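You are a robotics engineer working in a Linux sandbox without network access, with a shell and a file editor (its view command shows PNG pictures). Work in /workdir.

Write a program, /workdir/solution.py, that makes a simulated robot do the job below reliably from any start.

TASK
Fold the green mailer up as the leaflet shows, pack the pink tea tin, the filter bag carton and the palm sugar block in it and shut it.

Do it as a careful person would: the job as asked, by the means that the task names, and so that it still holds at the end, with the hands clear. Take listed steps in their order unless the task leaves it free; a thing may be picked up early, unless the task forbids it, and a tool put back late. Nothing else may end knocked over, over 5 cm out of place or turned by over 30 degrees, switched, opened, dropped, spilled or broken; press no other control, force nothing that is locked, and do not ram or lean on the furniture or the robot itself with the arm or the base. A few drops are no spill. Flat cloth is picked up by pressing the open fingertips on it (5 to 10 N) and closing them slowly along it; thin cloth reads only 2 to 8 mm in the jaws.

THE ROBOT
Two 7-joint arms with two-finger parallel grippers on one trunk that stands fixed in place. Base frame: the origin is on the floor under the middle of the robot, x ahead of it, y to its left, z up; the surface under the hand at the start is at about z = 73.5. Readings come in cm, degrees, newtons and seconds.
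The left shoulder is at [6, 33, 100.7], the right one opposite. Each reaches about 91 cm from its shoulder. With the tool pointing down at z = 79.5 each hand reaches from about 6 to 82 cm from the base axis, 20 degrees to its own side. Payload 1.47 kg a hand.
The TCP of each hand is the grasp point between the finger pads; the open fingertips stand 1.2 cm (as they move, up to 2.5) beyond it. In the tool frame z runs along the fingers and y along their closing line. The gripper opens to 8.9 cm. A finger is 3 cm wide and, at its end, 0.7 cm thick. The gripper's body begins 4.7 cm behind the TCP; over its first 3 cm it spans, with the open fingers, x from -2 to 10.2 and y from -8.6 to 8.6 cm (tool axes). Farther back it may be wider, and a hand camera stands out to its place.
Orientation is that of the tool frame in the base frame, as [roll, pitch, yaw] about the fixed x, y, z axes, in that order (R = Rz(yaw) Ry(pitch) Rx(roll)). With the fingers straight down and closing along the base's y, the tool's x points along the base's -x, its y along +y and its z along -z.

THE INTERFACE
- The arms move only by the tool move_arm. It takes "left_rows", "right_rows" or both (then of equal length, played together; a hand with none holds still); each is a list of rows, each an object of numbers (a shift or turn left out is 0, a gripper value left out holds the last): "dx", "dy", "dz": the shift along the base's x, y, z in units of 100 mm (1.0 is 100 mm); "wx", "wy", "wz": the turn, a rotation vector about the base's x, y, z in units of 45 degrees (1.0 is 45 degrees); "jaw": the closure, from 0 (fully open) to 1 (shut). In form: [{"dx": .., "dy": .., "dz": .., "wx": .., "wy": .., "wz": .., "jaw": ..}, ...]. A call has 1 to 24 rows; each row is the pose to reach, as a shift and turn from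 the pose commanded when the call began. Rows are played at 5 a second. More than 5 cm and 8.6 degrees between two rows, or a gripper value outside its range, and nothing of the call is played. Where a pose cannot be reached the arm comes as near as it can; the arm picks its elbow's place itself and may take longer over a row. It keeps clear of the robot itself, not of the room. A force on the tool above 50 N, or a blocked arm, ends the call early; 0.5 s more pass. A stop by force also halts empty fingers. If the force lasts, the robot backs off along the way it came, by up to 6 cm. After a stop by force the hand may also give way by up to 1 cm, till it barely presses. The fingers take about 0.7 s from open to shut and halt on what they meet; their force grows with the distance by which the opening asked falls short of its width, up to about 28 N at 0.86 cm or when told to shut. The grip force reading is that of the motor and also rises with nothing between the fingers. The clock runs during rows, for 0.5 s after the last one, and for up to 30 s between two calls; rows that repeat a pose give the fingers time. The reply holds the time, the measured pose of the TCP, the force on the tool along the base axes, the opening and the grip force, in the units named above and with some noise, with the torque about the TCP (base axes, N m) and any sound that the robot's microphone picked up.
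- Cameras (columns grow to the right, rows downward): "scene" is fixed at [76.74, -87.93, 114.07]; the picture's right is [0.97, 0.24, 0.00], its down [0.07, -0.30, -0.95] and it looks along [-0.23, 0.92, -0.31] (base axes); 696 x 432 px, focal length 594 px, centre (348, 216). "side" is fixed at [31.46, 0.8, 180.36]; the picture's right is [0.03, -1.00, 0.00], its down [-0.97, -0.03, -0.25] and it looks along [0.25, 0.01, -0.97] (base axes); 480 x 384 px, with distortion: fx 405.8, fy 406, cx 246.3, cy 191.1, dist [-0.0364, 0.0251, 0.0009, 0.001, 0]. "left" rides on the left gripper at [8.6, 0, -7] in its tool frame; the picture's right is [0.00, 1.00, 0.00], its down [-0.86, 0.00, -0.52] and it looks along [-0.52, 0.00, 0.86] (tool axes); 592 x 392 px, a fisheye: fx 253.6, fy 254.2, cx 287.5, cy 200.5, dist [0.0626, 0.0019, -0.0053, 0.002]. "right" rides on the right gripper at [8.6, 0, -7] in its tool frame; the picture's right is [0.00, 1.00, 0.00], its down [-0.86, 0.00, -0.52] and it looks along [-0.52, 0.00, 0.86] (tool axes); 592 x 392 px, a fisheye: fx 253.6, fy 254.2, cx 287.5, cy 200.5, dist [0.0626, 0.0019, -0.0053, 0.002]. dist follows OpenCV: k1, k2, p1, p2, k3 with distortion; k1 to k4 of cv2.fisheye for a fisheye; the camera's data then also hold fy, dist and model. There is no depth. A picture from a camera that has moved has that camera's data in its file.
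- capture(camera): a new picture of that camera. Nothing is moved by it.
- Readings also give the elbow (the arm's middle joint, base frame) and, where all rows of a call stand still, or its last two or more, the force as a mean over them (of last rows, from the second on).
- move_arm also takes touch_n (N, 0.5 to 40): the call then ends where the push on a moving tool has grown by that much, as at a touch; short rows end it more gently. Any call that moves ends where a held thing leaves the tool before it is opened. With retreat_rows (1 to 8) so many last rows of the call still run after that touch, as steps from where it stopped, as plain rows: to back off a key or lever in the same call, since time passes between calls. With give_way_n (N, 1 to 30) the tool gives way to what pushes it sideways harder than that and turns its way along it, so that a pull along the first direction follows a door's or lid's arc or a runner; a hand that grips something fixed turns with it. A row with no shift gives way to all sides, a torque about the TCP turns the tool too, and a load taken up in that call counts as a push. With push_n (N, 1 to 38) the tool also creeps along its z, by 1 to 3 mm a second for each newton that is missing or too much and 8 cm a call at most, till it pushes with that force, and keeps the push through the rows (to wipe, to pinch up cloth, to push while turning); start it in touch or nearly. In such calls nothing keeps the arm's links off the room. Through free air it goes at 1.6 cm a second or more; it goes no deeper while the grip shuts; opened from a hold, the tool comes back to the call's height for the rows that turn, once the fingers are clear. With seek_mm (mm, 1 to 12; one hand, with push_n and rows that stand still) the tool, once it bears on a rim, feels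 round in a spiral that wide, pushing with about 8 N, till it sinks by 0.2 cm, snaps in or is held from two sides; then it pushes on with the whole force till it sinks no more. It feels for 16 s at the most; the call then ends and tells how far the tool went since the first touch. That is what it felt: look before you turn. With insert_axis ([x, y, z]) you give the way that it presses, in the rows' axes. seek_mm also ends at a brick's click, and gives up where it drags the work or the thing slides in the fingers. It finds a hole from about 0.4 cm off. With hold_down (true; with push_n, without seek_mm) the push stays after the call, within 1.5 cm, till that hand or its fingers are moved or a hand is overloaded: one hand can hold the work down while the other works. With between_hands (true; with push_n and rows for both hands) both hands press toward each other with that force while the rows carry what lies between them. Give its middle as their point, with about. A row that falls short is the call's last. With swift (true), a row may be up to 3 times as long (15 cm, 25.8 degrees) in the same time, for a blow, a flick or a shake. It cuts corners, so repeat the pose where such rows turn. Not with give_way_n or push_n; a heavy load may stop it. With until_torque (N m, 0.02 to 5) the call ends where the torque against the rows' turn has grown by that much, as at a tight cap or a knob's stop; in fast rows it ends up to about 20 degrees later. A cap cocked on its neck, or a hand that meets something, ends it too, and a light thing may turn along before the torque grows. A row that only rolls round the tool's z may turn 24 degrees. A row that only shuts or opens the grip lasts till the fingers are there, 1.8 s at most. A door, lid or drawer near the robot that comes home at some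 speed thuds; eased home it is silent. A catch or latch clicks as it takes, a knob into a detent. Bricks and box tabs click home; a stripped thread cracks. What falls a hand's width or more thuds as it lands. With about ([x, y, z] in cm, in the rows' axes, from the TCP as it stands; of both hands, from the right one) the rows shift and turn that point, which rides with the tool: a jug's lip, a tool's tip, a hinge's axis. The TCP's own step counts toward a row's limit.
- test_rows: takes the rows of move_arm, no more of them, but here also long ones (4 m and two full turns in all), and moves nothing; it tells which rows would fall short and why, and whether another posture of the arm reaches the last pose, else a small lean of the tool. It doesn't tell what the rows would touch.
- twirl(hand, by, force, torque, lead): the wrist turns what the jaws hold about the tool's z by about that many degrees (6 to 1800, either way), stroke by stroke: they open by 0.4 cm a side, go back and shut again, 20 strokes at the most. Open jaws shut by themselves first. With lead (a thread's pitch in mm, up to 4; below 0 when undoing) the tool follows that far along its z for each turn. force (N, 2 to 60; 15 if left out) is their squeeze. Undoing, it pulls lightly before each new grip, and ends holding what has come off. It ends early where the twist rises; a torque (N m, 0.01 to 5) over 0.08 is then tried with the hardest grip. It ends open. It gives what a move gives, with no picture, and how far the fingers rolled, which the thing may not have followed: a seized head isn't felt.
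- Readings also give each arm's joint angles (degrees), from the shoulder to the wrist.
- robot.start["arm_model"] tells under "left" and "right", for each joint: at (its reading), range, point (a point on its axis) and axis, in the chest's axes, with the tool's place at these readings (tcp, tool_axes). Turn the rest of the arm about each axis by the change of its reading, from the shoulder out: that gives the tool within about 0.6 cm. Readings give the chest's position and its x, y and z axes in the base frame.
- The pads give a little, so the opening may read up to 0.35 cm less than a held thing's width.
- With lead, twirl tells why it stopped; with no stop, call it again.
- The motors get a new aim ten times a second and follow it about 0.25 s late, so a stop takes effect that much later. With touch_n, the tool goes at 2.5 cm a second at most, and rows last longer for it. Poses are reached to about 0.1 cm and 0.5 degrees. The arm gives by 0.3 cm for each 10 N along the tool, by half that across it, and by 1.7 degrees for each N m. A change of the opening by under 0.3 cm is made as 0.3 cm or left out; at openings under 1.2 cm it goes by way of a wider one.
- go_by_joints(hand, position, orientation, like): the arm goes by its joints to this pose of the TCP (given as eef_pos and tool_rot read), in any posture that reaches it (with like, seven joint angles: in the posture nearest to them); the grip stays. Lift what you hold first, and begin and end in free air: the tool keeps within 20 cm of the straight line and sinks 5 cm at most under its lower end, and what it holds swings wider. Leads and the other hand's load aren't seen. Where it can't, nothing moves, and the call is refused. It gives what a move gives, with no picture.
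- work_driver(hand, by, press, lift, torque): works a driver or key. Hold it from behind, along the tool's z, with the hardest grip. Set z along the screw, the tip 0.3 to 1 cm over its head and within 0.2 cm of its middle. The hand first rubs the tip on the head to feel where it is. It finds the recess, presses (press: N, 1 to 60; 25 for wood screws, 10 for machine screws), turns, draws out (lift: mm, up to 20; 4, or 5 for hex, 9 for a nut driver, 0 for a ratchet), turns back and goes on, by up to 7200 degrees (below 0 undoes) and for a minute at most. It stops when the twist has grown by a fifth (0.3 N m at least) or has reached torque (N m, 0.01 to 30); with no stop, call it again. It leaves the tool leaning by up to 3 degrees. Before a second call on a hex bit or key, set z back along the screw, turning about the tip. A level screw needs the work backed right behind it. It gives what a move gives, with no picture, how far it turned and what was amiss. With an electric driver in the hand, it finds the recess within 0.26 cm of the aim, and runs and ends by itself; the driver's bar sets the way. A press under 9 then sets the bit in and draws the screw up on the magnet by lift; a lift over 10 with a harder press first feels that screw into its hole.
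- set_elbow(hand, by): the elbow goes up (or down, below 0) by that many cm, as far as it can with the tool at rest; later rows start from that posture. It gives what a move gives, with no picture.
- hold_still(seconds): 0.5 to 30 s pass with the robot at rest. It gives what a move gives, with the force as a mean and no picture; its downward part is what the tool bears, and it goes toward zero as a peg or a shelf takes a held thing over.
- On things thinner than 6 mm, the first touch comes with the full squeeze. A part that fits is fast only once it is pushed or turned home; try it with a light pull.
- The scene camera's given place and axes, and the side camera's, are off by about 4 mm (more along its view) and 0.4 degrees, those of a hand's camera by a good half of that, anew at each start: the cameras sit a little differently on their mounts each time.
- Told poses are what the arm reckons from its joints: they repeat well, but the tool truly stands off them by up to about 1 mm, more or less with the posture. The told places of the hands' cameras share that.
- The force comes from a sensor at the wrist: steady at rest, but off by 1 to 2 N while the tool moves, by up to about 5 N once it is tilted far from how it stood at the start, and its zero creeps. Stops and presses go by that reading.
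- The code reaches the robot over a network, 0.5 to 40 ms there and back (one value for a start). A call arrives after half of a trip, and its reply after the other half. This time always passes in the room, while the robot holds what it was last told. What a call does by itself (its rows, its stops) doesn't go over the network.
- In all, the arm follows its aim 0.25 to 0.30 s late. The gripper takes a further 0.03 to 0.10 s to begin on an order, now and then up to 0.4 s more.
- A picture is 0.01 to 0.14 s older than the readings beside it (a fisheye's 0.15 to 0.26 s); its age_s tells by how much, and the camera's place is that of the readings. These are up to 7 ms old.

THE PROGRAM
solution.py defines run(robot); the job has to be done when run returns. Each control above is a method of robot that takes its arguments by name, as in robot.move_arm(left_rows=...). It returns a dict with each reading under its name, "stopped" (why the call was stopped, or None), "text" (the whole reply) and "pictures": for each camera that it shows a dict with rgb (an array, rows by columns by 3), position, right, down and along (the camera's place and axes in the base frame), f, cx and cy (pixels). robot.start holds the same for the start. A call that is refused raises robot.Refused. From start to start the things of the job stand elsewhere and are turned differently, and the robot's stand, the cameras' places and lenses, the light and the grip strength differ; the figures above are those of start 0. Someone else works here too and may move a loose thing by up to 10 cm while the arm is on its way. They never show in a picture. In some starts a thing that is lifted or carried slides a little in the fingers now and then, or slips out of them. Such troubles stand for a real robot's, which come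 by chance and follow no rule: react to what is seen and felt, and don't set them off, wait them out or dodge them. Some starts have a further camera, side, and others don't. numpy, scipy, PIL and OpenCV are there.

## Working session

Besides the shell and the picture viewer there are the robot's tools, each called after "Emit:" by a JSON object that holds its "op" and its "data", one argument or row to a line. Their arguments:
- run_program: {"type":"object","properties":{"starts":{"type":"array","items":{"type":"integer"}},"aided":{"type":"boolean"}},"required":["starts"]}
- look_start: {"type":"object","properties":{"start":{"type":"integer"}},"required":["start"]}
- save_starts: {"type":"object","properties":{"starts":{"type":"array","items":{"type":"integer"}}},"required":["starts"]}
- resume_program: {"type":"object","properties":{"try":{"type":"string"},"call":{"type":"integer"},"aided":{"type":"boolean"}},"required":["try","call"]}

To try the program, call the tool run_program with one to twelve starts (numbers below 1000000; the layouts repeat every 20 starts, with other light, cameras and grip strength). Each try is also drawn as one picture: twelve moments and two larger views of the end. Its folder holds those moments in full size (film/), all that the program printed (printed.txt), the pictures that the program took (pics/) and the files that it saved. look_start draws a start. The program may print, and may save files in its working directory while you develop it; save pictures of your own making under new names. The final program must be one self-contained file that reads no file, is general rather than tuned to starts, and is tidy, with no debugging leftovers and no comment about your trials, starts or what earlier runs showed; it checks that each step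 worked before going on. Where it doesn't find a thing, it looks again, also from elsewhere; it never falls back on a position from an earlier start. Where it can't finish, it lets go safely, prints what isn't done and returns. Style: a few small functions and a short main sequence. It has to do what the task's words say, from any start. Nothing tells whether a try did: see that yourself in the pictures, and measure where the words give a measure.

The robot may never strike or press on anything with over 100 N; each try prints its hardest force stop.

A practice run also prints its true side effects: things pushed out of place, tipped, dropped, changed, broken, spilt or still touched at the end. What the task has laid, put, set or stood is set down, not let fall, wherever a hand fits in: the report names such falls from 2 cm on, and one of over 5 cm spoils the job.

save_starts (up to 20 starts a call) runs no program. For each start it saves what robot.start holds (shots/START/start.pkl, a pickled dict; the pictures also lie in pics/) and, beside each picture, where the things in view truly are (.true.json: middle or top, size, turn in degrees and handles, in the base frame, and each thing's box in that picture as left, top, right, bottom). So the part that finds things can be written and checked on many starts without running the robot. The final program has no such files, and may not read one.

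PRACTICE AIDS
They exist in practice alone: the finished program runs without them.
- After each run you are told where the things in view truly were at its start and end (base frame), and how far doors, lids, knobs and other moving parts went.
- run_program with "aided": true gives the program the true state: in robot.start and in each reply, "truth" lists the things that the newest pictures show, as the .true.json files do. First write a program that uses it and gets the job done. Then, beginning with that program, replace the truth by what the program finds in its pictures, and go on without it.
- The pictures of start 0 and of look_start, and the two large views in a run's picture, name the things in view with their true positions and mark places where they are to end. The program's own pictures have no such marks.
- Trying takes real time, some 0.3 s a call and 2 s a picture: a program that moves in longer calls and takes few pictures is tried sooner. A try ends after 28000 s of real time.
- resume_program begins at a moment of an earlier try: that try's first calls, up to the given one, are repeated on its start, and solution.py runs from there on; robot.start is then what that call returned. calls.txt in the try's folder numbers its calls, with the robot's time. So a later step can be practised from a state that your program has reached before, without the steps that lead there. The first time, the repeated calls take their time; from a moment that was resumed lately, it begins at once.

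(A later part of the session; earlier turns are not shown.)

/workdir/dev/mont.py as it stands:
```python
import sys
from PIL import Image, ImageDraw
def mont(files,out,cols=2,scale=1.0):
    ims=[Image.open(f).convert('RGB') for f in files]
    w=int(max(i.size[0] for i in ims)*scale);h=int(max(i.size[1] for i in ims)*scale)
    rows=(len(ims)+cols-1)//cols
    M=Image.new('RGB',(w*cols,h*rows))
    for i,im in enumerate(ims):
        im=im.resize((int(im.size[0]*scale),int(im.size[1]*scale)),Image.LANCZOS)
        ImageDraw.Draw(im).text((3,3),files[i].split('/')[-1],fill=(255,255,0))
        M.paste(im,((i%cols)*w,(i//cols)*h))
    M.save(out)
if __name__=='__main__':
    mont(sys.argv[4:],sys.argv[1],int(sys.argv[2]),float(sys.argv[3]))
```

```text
truly, parts that move: green mailer front wall turns from 90 (shut) to 0 (open) degrees: 0 at the start, 0 to 151 on the way, 89.2 at the end; green mailer right front ear turns from 90 (shut) to 0 (open) degrees: -0 at the start, -44.6 to 149.4 on the way, 89.5 at the end; green mailer right outer wall turns from 90 (shut) to 0 (open) degrees: -0 at the start, -0 to 90.4 on the way, 89.6 at the end; green mailer right wall top turns from 90 (shut) to 0 (open) degrees: 0 at the start, -0.1 to 98 on the way, 92.5 at the end; green mailer back wall turns from 90 (shut) to 0 (open) degrees: -0 at the start, -0.1 to 152.5 on the way, 91.2 at the end; green mailer left front ear turns from 90 (shut) to 0 (open) degrees: -0 at the start, -44.6 to 151.9 on the way, 89.5 at the end; green mailer left outer wall turns from 90 (shut) to 0 (open) degrees: -0 at the start, -0.5 to 90.4 on the way, 89.6 at the end; green mailer right back ear turns from 90 (shut) to 0 (open) degrees: 0 at the start, -44.3 to 158.8 on the way, 89.5 at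 the end
The mailer is folded, packed and shut.

start 103: the program ran to its end; ended at 735 s after 440 calls; force stops 0; side effects: none; picture: runs/089_start103/film.png
truly, at the start (base frame, cm): green mailer middle [40.2, 10.9, 73.6], turned -47.0 degrees; pink tea tin middle [54.0, -26.8, 75.4], turned -98.0 degrees; green mailer inside top [40.5, 11.2, 73.8], turned -47.0 degrees; filter bag carton middle [62.8, -28.6, 75.3], turned -107.0 degrees; palm sugar block middle [71.6, -30.4, 75.3], turned -99.0 degrees; order board middle [62.8, -28.6, 73.9], turned -102.0 degrees; green mailer front wall middle [33.6, 4.7, 73.6], turned to 0.0 degrees (shut 90.0, open 0.0); green mailer right front ear middle [41.7, -3.7, 73.6], turned to -0.0 degrees (shut 90.0, open 0.0); green mailer right inner wall middle [53.5, -3.2, 73.6], turned to 0.0 degrees (shut 90.0, open 0.0); green mailer back wall middle [46.8, 17.1, 73.6], turned to -0.0 degrees (shut 90.0, open 0.0); green mailer left outer wall middle [31.6, 20.0, 73.6], turned to -0.0 degrees (shut 90.0, open 0.0); green mailer left front ear middle [25.7, 13.2, 73.6], turned to -0.0 degrees (shut 90.0, open 0.0); green mailer right outer wall middle [48.8, 1.8, 73.6], turned to -0.0 degrees (shut 90.0, open 0.0); green mailer right wall top middle [51.2, -0.7, 73.6], turned to 0.0 degrees (shut 90.0, open 0.0); green mailer left wall top middle [29.2, 22.5, 73.6], turned to 0.0 degrees (shut 90.0, open 0.0); green mailer left back ear middle [38.7, 25.5, 73.6], turned to 0.0 degrees (shut 90.0, open 0.0)
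truly, at the end (base frame, cm): green mailer middle [45.3, 16.6, 73.6], turned -69.0 degrees; pink tea tin middle [48.2, 16.8, 74.8], turned 111.0 degrees; filter bag carton middle [43.3, 14.4, 74.7], turned 112.0 degrees; palm sugar block middle [43.8, 22.1, 74.7], turned 22.0 degrees; green mailer right wall top middle [48.5, 8.2, 79.9], turned to 92.3 degrees (shut 90.0, open 0.0); green mailer left wall top middle [42.0, 25.1, 79.9], turned to 92.1 degrees (shut 90.0, open 0.0); green mailer right lid wing middle [48.2, 9.0, 77.4], turned to 89.0 degrees (shut 90.0, open 0.0); green mailer left lid wing middle [42.4, 24.3, 77.4], turned to 90.6 degrees (shut 90.0, open 0.0); green mailer right front ear middle [45.4, 7.0, 76.7], turned to 89.5 degrees (shut 90.0, open 0.0); green mailer right outer wall middle [48.6, 7.9, 76.8], turned to 89.6 degrees (shut 90.0, open 0.0); green mailer left outer wall middle [41.9, 25.4, 76.8], turned to 89.6 degrees (shut 90.0, open 0.0); green mailer left front ear middle [39.0, 23.9, 76.7], turned to 89.5 degrees (shut 90.0, open 0.0); green mailer right inner wall middle [48.3, 8.6, 76.8], turned to 87.1 degrees (shut 90.0, open 0.0); green mailer left inner wall middle [42.2, 24.7, 76.8], turned to 87.2 degrees (shut 90.0, open 0.0); green mailer lid middle [45.3, 16.7, 79.7], turned to 91.1 degrees (shut 90.0, open 0.0); green mailer right back ear middle [51.5, 9.4, 76.6], turned to 89.5 degrees (shut 90.0, open 0.0)
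truly, parts that move: green mailer front wall turns from 90 (shut) to 0 (open) degrees: 0 at the start, 0 to 153 on the way, 89.2 at the end; green mailer right front ear turns from 90 (shut) to 0 (open) degrees: -0 at the start, -51.8 to 152.5 on the way, 89.5 at the end; green mailer right inner wall turns from 90 (shut) to 0 (open) degrees: 0 at the start, 0 to 109.8 on the way, 87.1 at the end; green mailer back wall turns from 90 (shut) to 0 (open) degrees: -0 at the start, -0 to 152.6 on the way, 91.2 at the end; green mailer left outer wall turns from 90 (shut) to 0 (open) degrees: -0 at the start, -0.1 to 90.4 on the way, 89.6 at the end; green mailer left front ear turns from 90 (shut) to 0 (open) degrees: -0 at the start, -51.8 to 151.6 on the way, 89.5 at the end; green mailer right outer wall turns from 90 (shut) to 0 (open) degrees: -0 at the start, -0 to 90.4 on the way, 89.6 at the end; green mailer right wall top turns from 90 (shut) to 0 (open) degrees: 0 at the start, 0 to 98 on the way, 92.3 at the end
shut: the lid is not shut
The mailer is folded, packed and shut.

start 104: the program ran to its end; ended at 704 s after 420 calls; force stops 0; side effects: none; picture: runs/089_start104/film.png
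truly, at the start (base frame, cm): green mailer middle [42.5, 24.2, 73.6], turned -121.0 degrees; pink tea tin middle [34.9, -12.1, 75.4], turned -83.0 degrees; green mailer inside top [42.8, 24.0, 73.8], turned -121.0 degrees; filter bag carton middle [43.9, -11.7, 75.3], turned -92.0 degrees; palm sugar block middle [52.9, -11.3, 75.3], turned -84.0 degrees; green mailer back wall middle [50.2, 19.6, 73.6], turned to -0.0 degrees (shut 90.0, open 0.0); green mailer left back ear middle [56.1, 29.6, 73.6], turned to 0.0 degrees (shut 90.0, open 0.0); green mailer left outer wall middle [48.9, 35.0, 73.6], turned to -0.0 degrees (shut 90.0, open 0.0); green mailer lid middle [57.9, 15.0, 73.6], turned to -0.0 degrees (shut 90.0, open 0.0); green mailer front wall middle [34.8, 28.9, 73.6], turned to 0.0 degrees (shut 90.0, open 0.0); green mailer right back ear middle [44.1, 9.7, 73.6], turned to 0.0 degrees (shut 90.0, open 0.0); green mailer left wall top middle [50.7, 37.9, 73.6], turned to 0.0 degrees (shut 90.0, open 0.0); green mailer left lid wing middle [63.3, 24.0, 73.6], turned to 0.0 degrees (shut 90.0, open 0.0); green mailer right outer wall middle [36.0, 13.5, 73.6], turned to -0.0 degrees (shut 90.0, open 0.0); green mailer left front ear middle [40.8, 38.8, 73.6], turned to -0.0 degrees (shut 90.0, open 0.0); green mailer left inner wall middle [52.5, 40.9, 73.6], turned to 0.0 degrees (shut 90.0, open 0.0)
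truly, at the end (base frame, cm): green mailer middle [47.8, 17.5, 73.6], turned -90.0 degrees; pink tea tin middle [50.7, 16.2, 74.8], turned -90.0 degrees; green mailer inside top [48.2, 17.5, 73.8], turned -90.0 degrees; filter bag carton middle [45.4, 16.1, 74.7], turned -90.0 degrees; green mailer right wall top middle [47.8, 8.5, 79.9], turned to 92.5 degrees (shut 90.0, open 0.0); green mailer left wall top middle [47.9, 26.6, 79.9], turned to 92.0 degrees (shut 90.0, open 0.0); green mailer right lid wing middle [47.9, 9.3, 77.4], turned to 89.0 degrees (shut 90.0, open 0.0); green mailer left lid wing middle [47.9, 25.8, 77.4], turned to 89.0 degrees (shut 90.0, open 0.0); green mailer right outer wall middle [47.8, 8.2, 76.8], turned to 89.6 degrees (shut 90.0, open 0.0); green mailer right front ear middle [44.5, 8.5, 76.7], turned to 89.5 degrees (shut 90.0, open 0.0); green mailer left outer wall middle [47.9, 26.9, 76.8], turned to 89.6 degrees (shut 90.0, open 0.0); green mailer left front ear middle [44.6, 26.6, 76.7], turned to 89.5 degrees (shut 90.0, open 0.0); green mailer right inner wall middle [47.8, 8.9, 76.8], turned to 86.8 degrees (shut 90.0, open 0.0); green mailer left inner wall middle [47.9, 26.2, 76.8], turned to 87.3 degrees (shut 90.0, open 0.0); green mailer lid middle [47.9, 17.5, 79.7], turned to 91.3 degrees (shut 90.0, open 0.0); green mailer right back ear middle [51.0, 8.5, 76.6], turned to 89.5 degrees (shut 90.0, open 0.0)
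truly, parts that move: green mailer back wall turns from 90 (shut) to 0 (open) degrees: -0 at the start, -0 to 150.5 on the way, 91 at the end; green mailer left back ear turns from 90 (shut) to 0 (open) degrees: 0 at the start, -36.6 to 152 on the way, 89.5 at the end; green mailer left outer wall turns from 90 (shut) to 0 (open) degrees: -0 at the start, -0.5 to 90.4 on the way, 89.6 at the end; green mailer lid turns from 90 (shut) to 0 (open) degrees: -0 at the start, -27.2 to 91.3 on the way, 91.3 at the end; green mailer front wall turns from 90 (shut) to 0 (open) degrees: 0 at the start, 0 to 150.1 on the way, 89.4 at the end; green mailer right back ear turns from 90 (shut) to 0 (open) degrees: 0 at the start, -36.6 to 159.1 on the way, 89.5 at the end; green mailer left wall top turns from 90 (shut) to 0 (open) degrees: 0 at the start, -0.6 to 93.1 on the way, 92 at the end; green mailer left lid wing turns from 90 (shut) to 0 (open) degrees: 0 at the start, 0 to 152.8 on the way, 89 at the end
The mailer is folded, packed and shut.

start 105: the program ran to its end; ended at 755 s after 453 calls; force stops 0; side effects: none; picture: runs/089_start105/film.png
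truly, at the start (base frame, cm): green mailer middle [47.3, 8.8, 73.6], turned -111.0 degrees; pink tea tin middle [69.1, -17.5, 75.4], turned 171.0 degrees; green mailer inside top [47.7, 8.6, 73.8], turned -111.0 degrees; filter bag carton middle [67.1, -26.3, 75.3], turned 162.0 degrees; palm sugar block middle [65.2, -35.0, 75.3], turned 170.0 degrees; green mailer front wall middle [38.9, 12.0, 73.6], turned to 0.0 degrees (shut 90.0, open 0.0); green mailer left front ear middle [43.1, 22.8, 73.6], turned to -0.0 degrees (shut 90.0, open 0.0); green mailer left outer wall middle [51.8, 20.4, 73.6], turned to -0.0 degrees (shut 90.0, open 0.0); green mailer left wall top middle [53.0, 23.7, 73.6], turned to 0.0 degrees (shut 90.0, open 0.0); green mailer back wall middle [55.8, 5.5, 73.6], turned to -0.0 degrees (shut 90.0, open 0.0); green mailer left inner wall middle [54.2, 26.9, 73.6], turned to 0.0 degrees (shut 90.0, open 0.0); green mailer left back ear middle [59.8, 16.4, 73.6], turned to 0.0 degrees (shut 90.0, open 0.0); green mailer right front ear middle [34.8, 1.1, 73.6], turned to -0.0 degrees (shut 90.0, open 0.0); green mailer right outer wall middle [42.8, -2.9, 73.6], turned to -0.0 degrees (shut 90.0, open 0.0); green mailer right wall top middle [41.6, -6.2, 73.6], turned to 0.0 degrees (shut 90.0, open 0.0); green mailer right back ear middle [51.5, -5.3, 73.6], turned to 0.0 degrees (shut 90.0, open 0.0)
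truly, at the end (base frame, cm): green mailer middle [48.5, 16.4, 73.6], turned -91.0 degrees; pink tea tin middle [51.4, 15.5, 74.8], turned -90.0 degrees; green mailer inside top [48.9, 16.4, 73.8], turned -91.0 degrees; filter bag carton middle [46.5, 15.0, 74.7], turned -90.0 degrees; palm sugar block middle [49.1, 22.0, 74.7], turned -1.0 degrees; green mailer right wall top middle [48.4, 7.4, 79.9], turned to 92.1 degrees (shut 90.0, open 0.0); green mailer left wall top middle [48.7, 25.4, 79.9], turned to 92.1 degrees (shut 90.0, open 0.0); green mailer right lid wing middle [48.4, 8.2, 77.4], turned to 90.1 degrees (shut 90.0, open 0.0); green mailer left lid wing middle [48.7, 24.6, 77.4], turned to 89.4 degrees (shut 90.0, open 0.0); green mailer right outer wall middle [48.4, 7.0, 76.8], turned to 89.6 degrees (shut 90.0, open 0.0); green mailer left outer wall middle [48.7, 25.7, 76.8], turned to 89.6 degrees (shut 90.0, open 0.0); green mailer right front ear middle [45.1, 7.4, 76.7], turned to 89.5 degrees (shut 90.0, open 0.0); green mailer left front ear middle [45.4, 25.5, 76.7], turned to 89.5 degrees (shut 90.0, open 0.0); green mailer right inner wall middle [48.4, 7.8, 76.8], turned to 87.2 degrees (shut 90.0, open 0.0); green mailer left inner wall middle [48.7, 25.0, 76.8], turned to 87.3 degrees (shut 90.0, open 0.0); green mailer lid middle [48.6, 16.4, 79.7], turned to 91.1 degrees (shut 90.0, open 0.0)
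truly, parts that move: green mailer front wall turns from 90 (shut) to 0 (open) degrees: 0 at the start, 0 to 152 on the way, 89.3 at the end; green mailer left front ear turns from 90 (shut) to 0 (open) degrees: -0 at the start, -48.3 to 149.1 on the way, 89.5 at the end; green mailer left outer wall turns from 90 (shut) to 0 (open) degrees: -0 at the start, -0.8 to 90.4 on the way, 89.6 at the end; green mailer left wall top turns from 90 (shut) to 0 (open) degrees: 0 at the start, -0.5 to 93.7 on the way, 92.1 at the end; green mailer back wall turns from 90 (shut) to 0 (open) degrees: -0 at the start, -0.1 to 153.2 on the way, 91.1 at the end; green mailer left inner wall turns from 90 (shut) to 0 (open) degrees: 0 at the start, 0 to 110.3 on the way, 87.3 at the end; green mailer left back ear turns from 90 (shut) to 0 (open) degrees: 0 at the start, -47 to 154.5 on the way, 89.5 at the end; green mailer right front ear turns from 90 (shut) to 0 (open) degrees: -0 at the start, -48.3 to 149.2 on the way, 89.5 at the end
raise_back: the back panel does not stay up
The mailer is folded, packed and shut.

start 106: the program ran to its end; ended at 728 s after 440 calls; force stops 0; side effects: none; picture: runs/089_start106/film.png
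truly, at the start (base frame, cm): green mailer middle [64.3, 13.6, 73.6], turned 10.0 degrees; pink tea tin middle [67.3, -7.5, 75.4], turned 124.0 degrees; green mailer inside top [64.2, 14.0, 73.8], turned 10.0 degrees; filter bag carton middle [59.5, -12.0, 75.3], turned 115.0 degrees; palm sugar block middle [51.7, -16.5, 75.3], turned 123.0 degrees; green mailer left inner wall middle [45.2, 10.2, 73.6], turned to 0.0 degrees (shut 90.0, open 0.0); green mailer left wall top middle [48.6, 10.8, 73.6], turned to 0.0 degrees (shut 90.0, open 0.0); green mailer left back ear middle [51.3, 20.4, 73.6], turned to 0.0 degrees (shut 90.0, open 0.0); green mailer left outer wall middle [52.0, 11.4, 73.6], turned to -0.0 degrees (shut 90.0, open 0.0); order board middle [59.5, -12.0, 73.9], turned 120.0 degrees; green mailer left lid wing middle [50.8, 29.5, 73.6], turned to 0.0 degrees (shut 90.0, open 0.0); green mailer left front ear middle [54.5, 2.8, 73.6], turned to -0.0 degrees (shut 90.0, open 0.0); green mailer back wall middle [62.7, 22.6, 73.6], turned to -0.0 degrees (shut 90.0, open 0.0); green mailer lid middle [61.1, 31.3, 73.6], turned to -0.0 degrees (shut 90.0, open 0.0); green mailer front wall middle [65.9, 4.8, 73.6], turned to 0.0 degrees (shut 90.0, open 0.0); green mailer tuck flap middle [59.6, 39.7, 73.6], turned to -0.0 degrees (shut 90.0, open 0.0)
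truly, at the end (base frame, cm): green mailer middle [50.9, 14.7, 73.6], turned -91.0 degrees; pink tea tin middle [54.0, 13.6, 74.8], turned -90.0 degrees; green mailer inside top [51.3, 14.7, 73.8], turned -91.0 degrees; filter bag carton middle [48.7, 13.3, 74.7], turned -90.0 degrees; palm sugar block middle [51.5, 20.0, 74.7], turned 178.0 degrees; green mailer right wall top middle [50.8, 5.7, 79.9], turned to 91.0 degrees (shut 90.0, open 0.0); green mailer left wall top middle [51.0, 23.7, 79.9], turned to 92.6 degrees (shut 90.0, open 0.0); green mailer right lid wing middle [50.9, 6.5, 77.4], turned to 89.0 degrees (shut 90.0, open 0.0); green mailer left lid wing middle [51.0, 22.9, 77.4], turned to 89.9 degrees (shut 90.0, open 0.0); green mailer right outer wall middle [50.8, 5.4, 76.8], turned to 89.6 degrees (shut 90.0, open 0.0); green mailer right front ear middle [47.5, 5.7, 76.7], turned to 89.5 degrees (shut 90.0, open 0.0); green mailer right inner wall middle [50.8, 6.1, 76.8], turned to 88.4 degrees (shut 90.0, open 0.0); green mailer left front ear middle [47.7, 23.8, 76.7], turned to 89.5 degrees (shut 90.0, open 0.0); green mailer left outer wall middle [51.0, 24.1, 76.8], turned to 89.6 degrees (shut 90.0, open 0.0); green mailer left inner wall middle [51.0, 23.4, 76.8], turned to 86.8 degrees (shut 90.0, open 0.0); green mailer lid middle [50.9, 14.7, 79.8], turned to 90.6 degrees (shut 90.0, open 0.0)
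truly, parts that move: green mailer left inner wall turns from 90 (shut) to 0 (open) degrees: 0 at the start, 0 to 108.9 on the way, 86.8 at the end; green mailer left wall top turns from 90 (shut) to 0 (open) degrees: 0 at the start, -0.6 to 94.8 on the way, 92.6 at the end; green mailer left back ear turns from 90 (shut) to 0 (open) degrees: 0 at the start, -41.4 to 152.5 on the way, 89.5 at the end; green mailer left outer wall turns from 90 (shut) to 0 (open) degrees: -0 at the start, -0.4 to 90.4 on the way, 89.6 at the end; green mailer left lid wing turns from 90 (shut) to 0 (open) degrees: 0 at the start, 0 to 154.6 on the way, 89.9 at the end; green mailer left front ear turns from 90 (shut) to 0 (open) degrees: -0 at the start, -35.8 to 152.7 on the way, 89.5 at the end; green mailer back wall turns from 90 (shut) to 0 (open) degrees: -0 at the start, -0 to 151.8 on the way, 91.2 at the end; green mailer lid turns from 90 (shut) to 0 (open) degrees: -0 at the start, -26.4 to 90.6 on the way, 90.6 at the end
pack: the palm sugar block has slipped from the fingers
The mailer is folded, packed and shut.

start 107: the program ran to its end; ended at 683 s after 414 calls; force stops 0; side effects: none; picture: runs/089_start107/film.png
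truly, at the start (base frame, cm): green mailer middle [44.1, 19.6, 73.6], turned -127.0 degrees; pink tea tin middle [43.1, -18.3, 75.4], turned -80.0 degrees; green mailer inside top [44.4, 19.4, 73.8], turned -127.0 degrees; filter bag carton middle [52.1, -17.4, 75.3], turned -89.0 degrees; palm sugar block middle [61.0, -16.5, 75.3], turned -81.0 degrees; green mailer back wall middle [51.3, 14.1, 73.6], turned to -0.0 degrees (shut 90.0, open 0.0); green mailer right outer wall middle [36.5, 9.7, 73.6], turned to -0.0 degrees (shut 90.0, open 0.0); green mailer front wall middle [36.9, 25.1, 73.6], turned to 0.0 degrees (shut 90.0, open 0.0); green mailer right back ear middle [44.1, 5.0, 73.6], turned to 0.0 degrees (shut 90.0, open 0.0); green mailer right wall top middle [34.4, 6.9, 73.6], turned to 0.0 degrees (shut 90.0, open 0.0); green mailer right front ear middle [29.9, 15.8, 73.6], turned to -0.0 degrees (shut 90.0, open 0.0); green mailer left outer wall middle [51.7, 29.5, 73.6], turned to -0.0 degrees (shut 90.0, open 0.0); green mailer right inner wall middle [32.3, 4.2, 73.6], turned to 0.0 degrees (shut 90.0, open 0.0); green mailer left back ear middle [58.2, 23.4, 73.6], turned to 0.0 degrees (shut 90.0, open 0.0); green mailer lid middle [58.3, 8.7, 73.6], turned to -0.0 degrees (shut 90.0, open 0.0); green mailer left front ear middle [44.1, 34.3, 73.6], turned to -0.0 degrees (shut 90.0, open 0.0)
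truly, at the end (base frame, cm): green mailer middle [48.3, 18.6, 73.6], turned -92.0 degrees; pink tea tin middle [51.2, 17.8, 74.8], turned 90.0 degrees; green mailer inside top [48.7, 18.6, 73.8], turned -92.0 degrees; filter bag carton middle [45.8, 17.4, 74.7], turned 88.0 degrees; palm sugar block middle [48.7, 23.7, 74.7], turned -2.0 degrees; green mailer right wall top middle [48.0, 9.6, 79.9], turned to 91.7 degrees (shut 90.0, open 0.0); green mailer left wall top middle [48.6, 27.6, 79.9], turned to 92.9 degrees (shut 90.0, open 0.0); green mailer right lid wing middle [48.1, 10.4, 77.4], turned to 89.0 degrees (shut 90.0, open 0.0); green mailer left lid wing middle [48.6, 26.8, 77.4], turned to 89.0 degrees (shut 90.0, open 0.0); green mailer right front ear middle [44.7, 9.7, 76.7], turned to 89.5 degrees (shut 90.0, open 0.0); green mailer right outer wall middle [48.0, 9.3, 76.8], turned to 89.6 degrees (shut 90.0, open 0.0); green mailer left outer wall middle [48.6, 28.0, 76.8], turned to 89.6 degrees (shut 90.0, open 0.0); green mailer left front ear middle [45.3, 27.7, 76.7], turned to 89.5 degrees (shut 90.0, open 0.0); green mailer right inner wall middle [48.0, 10.0, 76.8], turned to 87.7 degrees (shut 90.0, open 0.0); green mailer left inner wall middle [48.6, 27.2, 76.8], turned to 86.4 degrees (shut 90.0, open 0.0); green mailer lid middle [48.3, 18.6, 79.7], turned to 91.2 degrees (shut 90.0, open 0.0)
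truly, parts that move: green mailer back wall turns from 90 (shut) to 0 (open) degrees: -0 at the start, -0 to 152.9 on the way, 91.1 at the end; green mailer right outer wall turns from 90 (shut) to 0 (open) degrees: -0 at the start, -0 to 90.4 on the way, 89.6 at the end; green mailer front wall turns from 90 (shut) to 0 (open) degrees: 0 at the start, 0 to 151.9 on the way, 89.3 at the end; green mailer right back ear turns from 90 (shut) to 0 (open) degrees: 0 at the start, -45.9 to 160.7 on the way, 89.5 at the end; green mailer right wall top turns from 90 (shut) to 0 (open) degrees: 0 at the start, 0 to 98.6 on the way, 91.7 at the end; green mailer right front ear turns from 90 (shut) to 0 (open) degrees: -0 at the start, -47.8 to 151.9 on the way, 89.5 at the end; green mailer left outer wall turns from 90 (shut) to 0 (open) degrees: -0 at the start, -0.1 to 90.4 on the way, 89.6 at the end; green mailer right inner wall turns from 90 (shut) to 0 (open) degrees: 0 at the start, 0 to 109.9 on the way, 87.7 at the end
The mailer is folded, packed and shut.

start 108: the program ran to its end; ended at 676 s after 405 calls; force stops 0; side effects: none; picture: runs/089_start108/film.png
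truly, at the start (base frame, cm): green mailer middle [57.3, 7.3, 73.6], turned 7.0 degrees; pink tea tin middle [66.8, -26.2, 75.4], turned 89.0 degrees; green mailer inside top [57.3, 7.7, 73.8], turned 7.0 degrees; filter bag carton middle [57.8, -25.4, 75.3], turned 80.0 degrees; palm sugar block middle [48.8, -24.6, 75.3], turned 88.0 degrees; order board middle [57.8, -25.4, 73.9], turned 85.0 degrees; green mailer left front ear middle [46.8, -2.9, 73.6], turned to -0.0 degrees (shut 90.0, open 0.0); green mailer left inner wall middle [38.0, 5.1, 73.6], turned to 0.0 degrees (shut 90.0, open 0.0); green mailer left wall top middle [41.5, 5.5, 73.6], turned to 0.0 degrees (shut 90.0, open 0.0); green mailer left back ear middle [44.8, 14.8, 73.6], turned to 0.0 degrees (shut 90.0, open 0.0); green mailer left outer wall middle [44.9, 5.9, 73.6], turned to -0.0 degrees (shut 90.0, open 0.0); green mailer front wall middle [58.4, -1.6, 73.6], turned to 0.0 degrees (shut 90.0, open 0.0); green mailer left lid wing middle [44.8, 24.0, 73.6], turned to 0.0 degrees (shut 90.0, open 0.0); green mailer back wall middle [56.3, 16.3, 73.6], turned to -0.0 degrees (shut 90.0, open 0.0); green mailer right front ear middle [69.9, -0.2, 73.6], turned to -0.0 degrees (shut 90.0, open 0.0); green mailer lid middle [55.2, 25.1, 73.6], turned to -0.0 degrees (shut 90.0, open 0.0)
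truly, at the end (base frame, cm): green mailer middle [48.8, 15.0, 73.6], turned -94.0 degrees; pink tea tin middle [51.6, 13.6, 74.8], turned -93.0 degrees; green mailer inside top [49.2, 14.9, 73.8], turned -94.0 degrees; filter bag carton middle [46.5, 13.6, 74.7], turned -94.0 degrees; palm sugar block middle [49.5, 20.4, 74.7], turned 176.0 degrees; green mailer right wall top middle [48.2, 5.9, 79.9], turned to 91.8 degrees (shut 90.0, open 0.0); green mailer left wall top middle [49.4, 24.0, 79.9], turned to 92.1 degrees (shut 90.0, open 0.0); green mailer right lid wing middle [48.3, 6.7, 77.4], turned to 89.6 degrees (shut 90.0, open 0.0); green mailer left lid wing middle [49.4, 23.1, 77.4], turned to 91.0 degrees (shut 90.0, open 0.0); green mailer right outer wall middle [48.2, 5.6, 76.8], turned to 89.6 degrees (shut 90.0, open 0.0); green mailer right front ear middle [44.9, 6.2, 76.7], turned to 89.5 degrees (shut 90.0, open 0.0); green mailer left outer wall middle [49.5, 24.3, 76.8], turned to 89.6 degrees (shut 90.0, open 0.0); green mailer left front ear middle [46.1, 24.2, 76.7], turned to 89.5 degrees (shut 90.0, open 0.0); green mailer right inner wall middle [48.2, 6.3, 76.8], turned to 87.6 degrees (shut 90.0, open 0.0); green mailer left inner wall middle [49.4, 23.6, 76.8], turned to 87.2 degrees (shut 90.0, open 0.0); green mailer lid middle [48.8, 14.9, 79.7], turned to 91.0 degrees (shut 90.0, open 0.0)
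truly, parts that move: green mailer left front ear turns from 90 (shut) to 0 (open) degrees: -0 at the start, -44.9 to 150.6 on the way, 89.5 at the end; green mailer left inner wall turns from 90 (shut) to 0 (open) degrees: 0 at the start, 0 to 109.7 on the way, 87.2 at the end; green mailer left wall top turns from 90 (shut) to 0 (open) degrees: 0 at the start, -0.5 to 97.5 on the way, 92.1 at the end; green mailer left back ear turns from 90 (shut) to 0 (open) degrees: 0 at the start, -47.8 to 154.9 on the way, 89.5 at the end; green mailer left outer wall turns from 90 (shut) to 0 (open) degrees: -0 at the start, -0 to 90.4 on the way, 89.6 at the end; green mailer front wall turns from 90 (shut) to 0 (open) degrees: 0 at the start, 0 to 151.1 on the way, 89.2 at the end; green mailer left lid wing turns from 90 (shut) to 0 (open) degrees: 0 at the start, 0 to 155.5 on the way, 91 at the end; green mailer back wall turns from 90 (shut) to 0 (open) degrees: -0 at the start, -0 to 153.4 on the way, 91.2 at the end
The mailer is folded, packed and shut.

start 109: the program ran to its end; ended at 713 s after 413 calls; force stops 0; side effects: none; picture: runs/089_start109/film.png
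truly, at the start (base frame, cm): green mailer middle [58.9, 20.8, 73.6], turned -62.0 degrees; pink tea tin middle [66.2, -11.4, 75.4], turned -179.0 degrees; green mailer inside top [59.2, 21.0, 73.8], turned -62.0 degrees; filter bag carton middle [65.8, -20.3, 75.3], turned 172.0 degrees; palm sugar block middle [65.4, -29.3, 75.3], turned -180.0 degrees; green mailer front wall middle [50.9, 16.5, 73.6], turned to 0.0 degrees (shut 90.0, open 0.0); green mailer left front ear middle [45.5, 26.7, 73.6], turned to -0.0 degrees (shut 90.0, open 0.0); green mailer right front ear middle [56.6, 6.3, 73.6], turned to -0.0 degrees (shut 90.0, open 0.0); green mailer left outer wall middle [52.9, 31.8, 73.6], turned to -0.0 degrees (shut 90.0, open 0.0); green mailer left wall top middle [51.3, 34.8, 73.6], turned to 0.0 degrees (shut 90.0, open 0.0); green mailer right outer wall middle [64.8, 9.8, 73.6], turned to -0.0 degrees (shut 90.0, open 0.0); green mailer left inner wall middle [49.6, 37.8, 73.6], turned to 0.0 degrees (shut 90.0, open 0.0); green mailer right wall top middle [66.5, 6.7, 73.6], turned to 0.0 degrees (shut 90.0, open 0.0); green mailer back wall middle [66.8, 25.1, 73.6], turned to -0.0 degrees (shut 90.0, open 0.0); order board middle [65.8, -20.3, 73.9], turned 177.0 degrees; green mailer left back ear middle [61.2, 35.2, 73.6], turned to 0.0 degrees (shut 90.0, open 0.0)
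truly, at the end (base frame, cm): green mailer middle [50.5, 14.8, 73.6], turned -90.0 degrees; pink tea tin middle [53.4, 13.7, 74.8], turned -90.0 degrees; green mailer inside top [50.9, 14.8, 73.8], turned -90.0 degrees; filter bag carton middle [48.1, 13.5, 74.7], turned -89.0 degrees; palm sugar block middle [50.8, 20.3, 74.7], turned 1.0 degrees; green mailer right wall top middle [50.5, 5.8, 79.9], turned to 91.6 degrees (shut 90.0, open 0.0); green mailer left wall top middle [50.4, 23.8, 79.9], turned to 93.3 degrees (shut 90.0, open 0.0); green mailer right lid wing middle [50.6, 6.6, 77.5], turned to 89.0 degrees (shut 90.0, open 0.0); green mailer left lid wing middle [50.5, 23.1, 77.5], turned to 89.0 degrees (shut 90.0, open 0.0); green mailer right outer wall middle [50.5, 5.5, 76.8], turned to 89.6 degrees (shut 90.0, open 0.0); green mailer right front ear middle [47.2, 5.8, 76.7], turned to 89.5 degrees (shut 90.0, open 0.0); green mailer right inner wall middle [50.5, 6.2, 76.8], turned to 87.7 degrees (shut 90.0, open 0.0); green mailer left outer wall middle [50.4, 24.2, 76.8], turned to 89.6 degrees (shut 90.0, open 0.0); green mailer left front ear middle [47.1, 23.8, 76.7], turned to 89.5 degrees (shut 90.0, open 0.0); green mailer left inner wall middle [50.4, 23.5, 76.8], turned to 86.0 degrees (shut 90.0, open 0.0); green mailer lid middle [50.5, 14.8, 79.8], turned to 90.4 degrees (shut 90.0, open 0.0)
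truly, parts that move: green mailer front wall turns from 90 (shut) to 0 (open) degrees: 0 at the start, 0 to 149.9 on the way, 89.4 at the end; green mailer left front ear turns from 90 (shut) to 0 (open) degrees: -0 at the start, -40.2 to 150 on the way, 89.5 at the end; green mailer right front ear turns from 90 (shut) to 0 (open) degrees: -0 at the start, -40.2 to 150.6 on the way, 89.5 at the end; green mailer left outer wall turns from 90 (shut) to 0 (open) degrees: -0 at the start, -0.4 to 90.4 on the way, 89.6 at the end; green mailer left wall top turns from 90 (shut) to 0 (open) degrees: 0 at the start, -0.5 to 94.9 on the way, 93.3 at the end; green mailer right outer wall turns from 90 (shut) to 0 (open) degrees: -0 at the start, -0 to 90.4 on the way, 89.6 at the end; green mailer left inner wall turns from 90 (shut) to 0 (open) degrees: 0 at the start, 0 to 110.4 on the way, 86 at the end; green mailer right wall top turns from 90 (shut) to 0 (open) degrees: 0 at the start, 0 to 98 on the way, 91.6 at the end
The mailer is folded, packed and shut.

start 110: the program ran to its end; ended at 771 s after 448 calls; force stops 0; side effects: none; picture: runs/089_start110/film.png
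truly, at the start (base frame, cm): green mailer middle [44.9, 34.3, 73.6], turned -133.0 degrees; pink tea tin middle [61.7, -3.6, 75.4], turned 163.0 degrees; green mailer inside top [45.2, 34.0, 73.8], turned -133.0 degrees; filter bag carton middle [58.5, -12.0, 75.3], turned 154.0 degrees; palm sugar block middle [55.3, -20.4, 75.3], turned 162.0 degrees; order board middle [58.5, -12.0, 73.9], turned 159.0 degrees; green mailer back wall middle [51.6, 28.1, 73.6], turned to -0.0 degrees (shut 90.0, open 0.0); green mailer right outer wall middle [36.4, 25.1, 73.6], turned to -0.0 degrees (shut 90.0, open 0.0); green mailer front wall middle [38.3, 40.4, 73.6], turned to 0.0 degrees (shut 90.0, open 0.0); green mailer right back ear middle [43.6, 19.7, 73.6], turned to 0.0 degrees (shut 90.0, open 0.0); green mailer right wall top middle [34.1, 22.5, 73.6], turned to 0.0 degrees (shut 90.0, open 0.0); green mailer right front ear middle [30.5, 31.8, 73.6], turned to -0.0 degrees (shut 90.0, open 0.0); green mailer left outer wall middle [53.4, 43.4, 73.6], turned to -0.0 degrees (shut 90.0, open 0.0); green mailer right inner wall middle [31.8, 20.0, 73.6], turned to 0.0 degrees (shut 90.0, open 0.0); green mailer left back ear middle [59.4, 36.7, 73.6], turned to 0.0 degrees (shut 90.0, open 0.0); green mailer lid middle [58.1, 22.1, 73.6], turned to -0.0 degrees (shut 90.0, open 0.0)
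truly, at the end (base frame, cm): green mailer middle [49.1, 17.5, 73.6], turned -89.0 degrees; pink tea tin middle [52.2, 16.5, 74.8], turned -88.0 degrees; green mailer inside top [49.5, 17.5, 73.8], turned -89.0 degrees; filter bag carton middle [47.0, 15.9, 74.7], turned -89.0 degrees; palm sugar block middle [49.2, 22.8, 74.7], turned 180.0 degrees; green mailer right wall top middle [49.3, 8.4, 80.0], turned to 88.1 degrees (shut 90.0, open 0.0); green mailer left wall top middle [48.9, 26.5, 79.9], turned to 92.9 degrees (shut 90.0, open 0.0); green mailer right lid wing middle [49.4, 9.2, 77.4], turned to 89.0 degrees (shut 90.0, open 0.0); green mailer left lid wing middle [49.0, 25.7, 77.4], turned to 89.3 degrees (shut 90.0, open 0.0); green mailer right outer wall middle [49.3, 8.1, 76.8], turned to 89.6 degrees (shut 90.0, open 0.0); green mailer right front ear middle [46.0, 8.4, 76.7], turned to 89.5 degrees (shut 90.0, open 0.0); green mailer right inner wall middle [49.3, 8.8, 76.9], turned to 91.3 degrees (shut 90.0, open 0.0); green mailer left outer wall middle [48.9, 26.8, 76.8], turned to 89.6 degrees (shut 90.0, open 0.0); green mailer left front ear middle [45.6, 26.4, 76.7], turned to 89.5 degrees (shut 90.0, open 0.0); green mailer left inner wall middle [48.9, 26.1, 76.8], turned to 86.5 degrees (shut 90.0, open 0.0); green mailer lid middle [49.1, 17.5, 79.7], turned to 90.9 degrees (shut 90.0, open 0.0)
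truly, parts that move: green mailer back wall turns from 90 (shut) to 0 (open) degrees: -0 at the start, -0.1 to 152.4 on the way, 91.2 at the end; green mailer right outer wall turns from 90 (shut) to 0 (open) degrees: -0 at the start, -0 to 90.4 on the way, 89.6 at the end; green mailer front wall turns from 90 (shut) to 0 (open) degrees: 0 at the start, 0 to 153.2 on the way, 89.2 at the end; green mailer right back ear turns from 90 (shut) to 0 (open) degrees: 0 at the start, -44 to 161.7 on the way, 89.5 at the end; green mailer right wall top turns from 90 (shut) to 0 (open) degrees: 0 at the start, 0 to 98 on the way, 88.1 at the end; green mailer right front ear turns from 90 (shut) to 0 (open) degrees: -0 at the start, -52.6 to 148.9 on the way, 89.5 at the end; green mailer left outer wall turns from 90 (shut) to 0 (open) degrees: -0 at the start, -0.9 to 90.4 on the way, 89.6 at the end; green mailer right inner wall turns from 90 (shut) to 0 (open) degrees: 0 at the start, 0 to 110.5 on the way, 91.3 at the end
The mailer is folded, packed and shut.

start 111: the program ran to its end; ended at 800 s after 467 calls; force stops 0; side effects: none; picture: runs/089_start111/film.png
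truly, at the start (base frame, cm): green mailer middle [60.5, 26.4, 73.6], turned -99.0 degrees; pink tea tin middle [56.9, -26.9, 75.4], turned 3.0 degrees; green mailer inside top [60.9, 26.3, 73.8], turned -99.0 degrees; filter bag carton middle [57.1, -17.9, 75.3], turned -6.0 degrees; palm sugar block middle [57.3, -8.9, 75.3], turned 2.0 degrees; green mailer front wall middle [51.6, 27.8, 73.6], turned to 0.0 degrees (shut 90.0, open 0.0); green mailer back wall middle [69.5, 24.9, 73.6], turned to -0.0 degrees (shut 90.0, open 0.0); green mailer left outer wall middle [62.6, 38.7, 73.6], turned to -0.0 degrees (shut 90.0, open 0.0); order board middle [57.1, -17.9, 73.9], turned -1.0 degrees; green mailer right outer wall middle [58.5, 14.0, 73.6], turned to -0.0 degrees (shut 90.0, open 0.0); green mailer left front ear middle [53.6, 39.3, 73.6], turned to -0.0 degrees (shut 90.0, open 0.0); green mailer left back ear middle [71.2, 36.4, 73.6], turned to 0.0 degrees (shut 90.0, open 0.0); green mailer right front ear middle [49.8, 16.4, 73.6], turned to -0.0 degrees (shut 90.0, open 0.0); green mailer left wall top middle [63.1, 42.1, 73.6], turned to 0.0 degrees (shut 90.0, open 0.0); green mailer right back ear middle [67.4, 13.4, 73.6], turned to 0.0 degrees (shut 90.0, open 0.0); green mailer right wall top middle [57.9, 10.6, 73.6], turned to 0.0 degrees (shut 90.0, open 0.0)
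truly, at the end (base frame, cm): green mailer middle [51.2, 15.1, 73.6], turned -92.0 degrees; pink tea tin middle [54.1, 13.8, 74.8], turned 89.0 degrees; green mailer inside top [51.6, 15.1, 73.8], turned -92.0 degrees; filter bag carton middle [48.8, 13.9, 74.7], turned 88.0 degrees; palm sugar block middle [51.6, 20.3, 74.7], turned 177.0 degrees; green mailer right wall top middle [50.9, 6.1, 79.9], turned to 90.7 degrees (shut 90.0, open 0.0); green mailer left wall top middle [51.4, 24.1, 79.9], turned to 92.1 degrees (shut 90.0, open 0.0); green mailer right lid wing middle [50.9, 6.9, 77.5], turned to 89.0 degrees (shut 90.0, open 0.0); green mailer left lid wing middle [51.4, 23.3, 77.5], turned to 89.0 degrees (shut 90.0, open 0.0); green mailer right front ear middle [47.6, 6.2, 76.7], turned to 89.5 degrees (shut 90.0, open 0.0); green mailer right outer wall middle [50.9, 5.7, 76.8], turned to 89.6 degrees (shut 90.0, open 0.0); green mailer right inner wall middle [50.9, 6.5, 76.8], turned to 88.6 degrees (shut 90.0, open 0.0); green mailer left outer wall middle [51.4, 24.4, 76.8], turned to 89.6 degrees (shut 90.0, open 0.0); green mailer left front ear middle [48.1, 24.2, 76.7], turned to 89.5 degrees (shut 90.0, open 0.0); green mailer left inner wall middle [51.4, 23.7, 76.8], turned to 87.2 degrees (shut 90.0, open 0.0); green mailer lid middle [51.2, 15.1, 79.8], turned to 90.5 degrees (shut 90.0, open 0.0)
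truly, parts that move: green mailer front wall turns from 90 (shut) to 0 (open) degrees: 0 at the start, 0 to 149.7 on the way, 89.2 at the end; green mailer back wall turns from 90 (shut) to 0 (open) degrees: -0 at the start, -0 to 150.6 on the way, 91.1 at the end; green mailer left outer wall turns from 90 (shut) to 0 (open) degrees: -0 at the start, -0 to 90.4 on the way, 89.6 at the end; green mailer right outer wall turns from 90 (shut) to 0 (open) degrees: -0 at the start, -0 to 90.4 on the way, 89.6 at the end; green mailer left front ear turns from 90 (shut) to 0 (open) degrees: -0 at the start, -39.2 to 150.4 on the way, 89.5 at the end; green mailer left back ear turns from 90 (shut) to 0 (open) degrees: 0 at the start, -36.7 to 153.8 on the way, 89.5 at the end; green mailer right front ear turns from 90 (shut) to 0 (open) degrees: -0 at the start, -39.2 to 151.6 on the way, 89.5 at the end; green mailer left wall top turns from 90 (shut) to 0 (open) degrees: 0 at the start, -0.6 to 94.8 on the way, 92.1 at the end
The mailer is folded, packed and shut.
```

View /workdir/runs/089_start103/film.png

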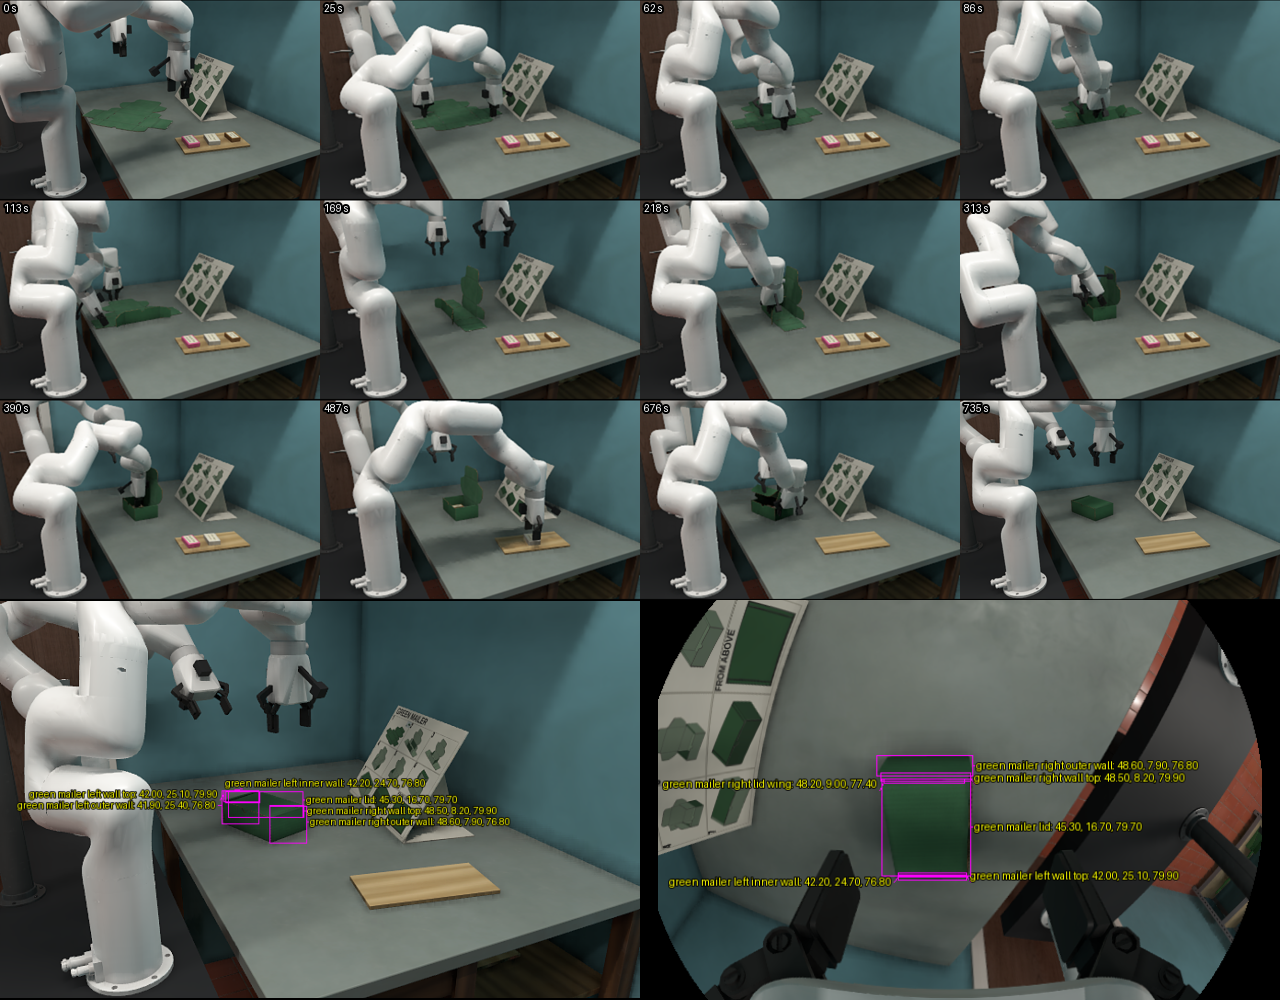

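```bash
cd /workdir && cp solution.py /tmp/solution_089.py && ls runs/089_start103 runs/089_start103/film; ls runs/089_start103/pics | tail -30; tail -50 runs/089_start103/calls.txt | cut -c1-220; cat dev/pv.py
```

```text
runs/089_start103:
calls.txt
film
film.png
pics
printed.txt
solution.py

runs/089_start103/film:
00_0s.png
01_25s.png
02_62s.png
03_86s.png
04_113s.png
05_169s.png
06_218s.png
07_313s.png
08_390s.png
09_487s.png
10_676s.png
11_735s.png
440_right.json
440_right.png
453_left.json
453_left.png
454_right.json
454_right.png
456_left.json
456_left.png
461_left.json
461_left.png
462_right.json
462_right.png
465_left.json
465_left.png
466_right.json
466_right.png
468_left.json
468_left.png
469_right.json
469_right.png
472_left.json
472_left.png
473_right.json
473_right.png
485_left.json
485_left.png
486_right.json
486_right.png
488_left.json
488_left.png
391 656.2 s move_arm
392 656.3 s capture
393 656.3 s capture
394 661.3 s move_arm
395 663.3 s move_arm
396 665.9 s move_arm
397 668.9 s move_arm
398 674.4 s hold_still
399 676.3 s move_arm
400 677.3 s move_arm
401 678.3 s move_arm
402 680.0 s move_arm
403 681.9 s go_by_joints
404 683.2 s go_by_joints
405 683.2 s capture
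406 683.3 s capture
407 686.2 s move_arm
408 686.2 s capture
409 688.1 s move_arm
410 689.1 s move_arm
411 691.0 s go_by_joints
412 693.1 s go_by_joints
413 693.1 s capture
414 693.2 s capture
415 695.6 s go_by_joints
416 697.5 s go_by_joints
417 697.5 s capture
418 697.6 s capture
419 699.8 s move_arm
420 699.8 s capture
421 699.9 s capture
422 702.3 s move_arm
423 703.5 s move_arm
424 703.5 s capture
425 703.6 s capture
426 709.3 s move_arm
427 711.3 s move_arm
428 713.7 s move_arm
429 716.1 s move_arm
430 721.6 s hold_still
431 723.8 s move_arm
432 724.8 s move_arm
433 727.5 s move_arm
434 729.4 s go_by_joints
435 730.6 s go_by_joints
436 730.7 s capture
437 730.7 s capture
438 733.7 s move_arm
439 733.7 s capture
440 735.4 s move_arm
"""python3 dev/pv.py COLS SCALE RUN:CALL .. : montage of the pictures of capture calls -> /tmp/m.png"""
import sys,glob
sys.path.insert(0,'/workdir/dev')
from mont import mont
def picture_of(d,c):
    caps=[int(l.split()[0]) for l in open(f'/workdir/runs/{d}/calls.txt') if 'capture' in l]
    fs=sorted(glob.glob(f'/workdir/runs/{d}/pics/*.png'),key=lambda f:int(f.split('/')[-1].split('_')[0]))
    fs=[f for f in fs if not f.split('/')[-1].startswith('000')]
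    return fs[caps.index(c)-len(caps)]
if __name__=='__main__':
    fs=[]
    for a in sys.argv[3:]:
        d,cs=a.split(':'); fs+=[picture_of(d,int(c)) for c in cs.split(',')]
    mont(fs,'/tmp/m.png',int(sys.argv[1]),float(sys.argv[2]))
```

```bash
cd /workdir && export OMP_NUM_THREADS=1 && sed -n 375,392p runs/089_start103/calls.txt | tr '\n' ';'; python3 dev/pv.py 3 0.9 089_start103:392,393,405,406,408,424,425,436,439
```

```text
375 628.5 s capture;376 628.6 s capture;377 634.1 s move_arm;378 635.5 s move_arm;379 641.0 s hold_still;380 644.0 s move_arm;381 646.0 s move_arm;382 647.8 s move_arm;383 649.1 s go_by_joints;384 651.0 s go_by_joints;385 651.0 s capture;386 651.1 s capture;387 653.3 s move_arm;388 653.3 s capture;389 653.4 s capture;390 655.0 s move_arm;391 656.2 s move_arm;392 656.3 s capture;
```

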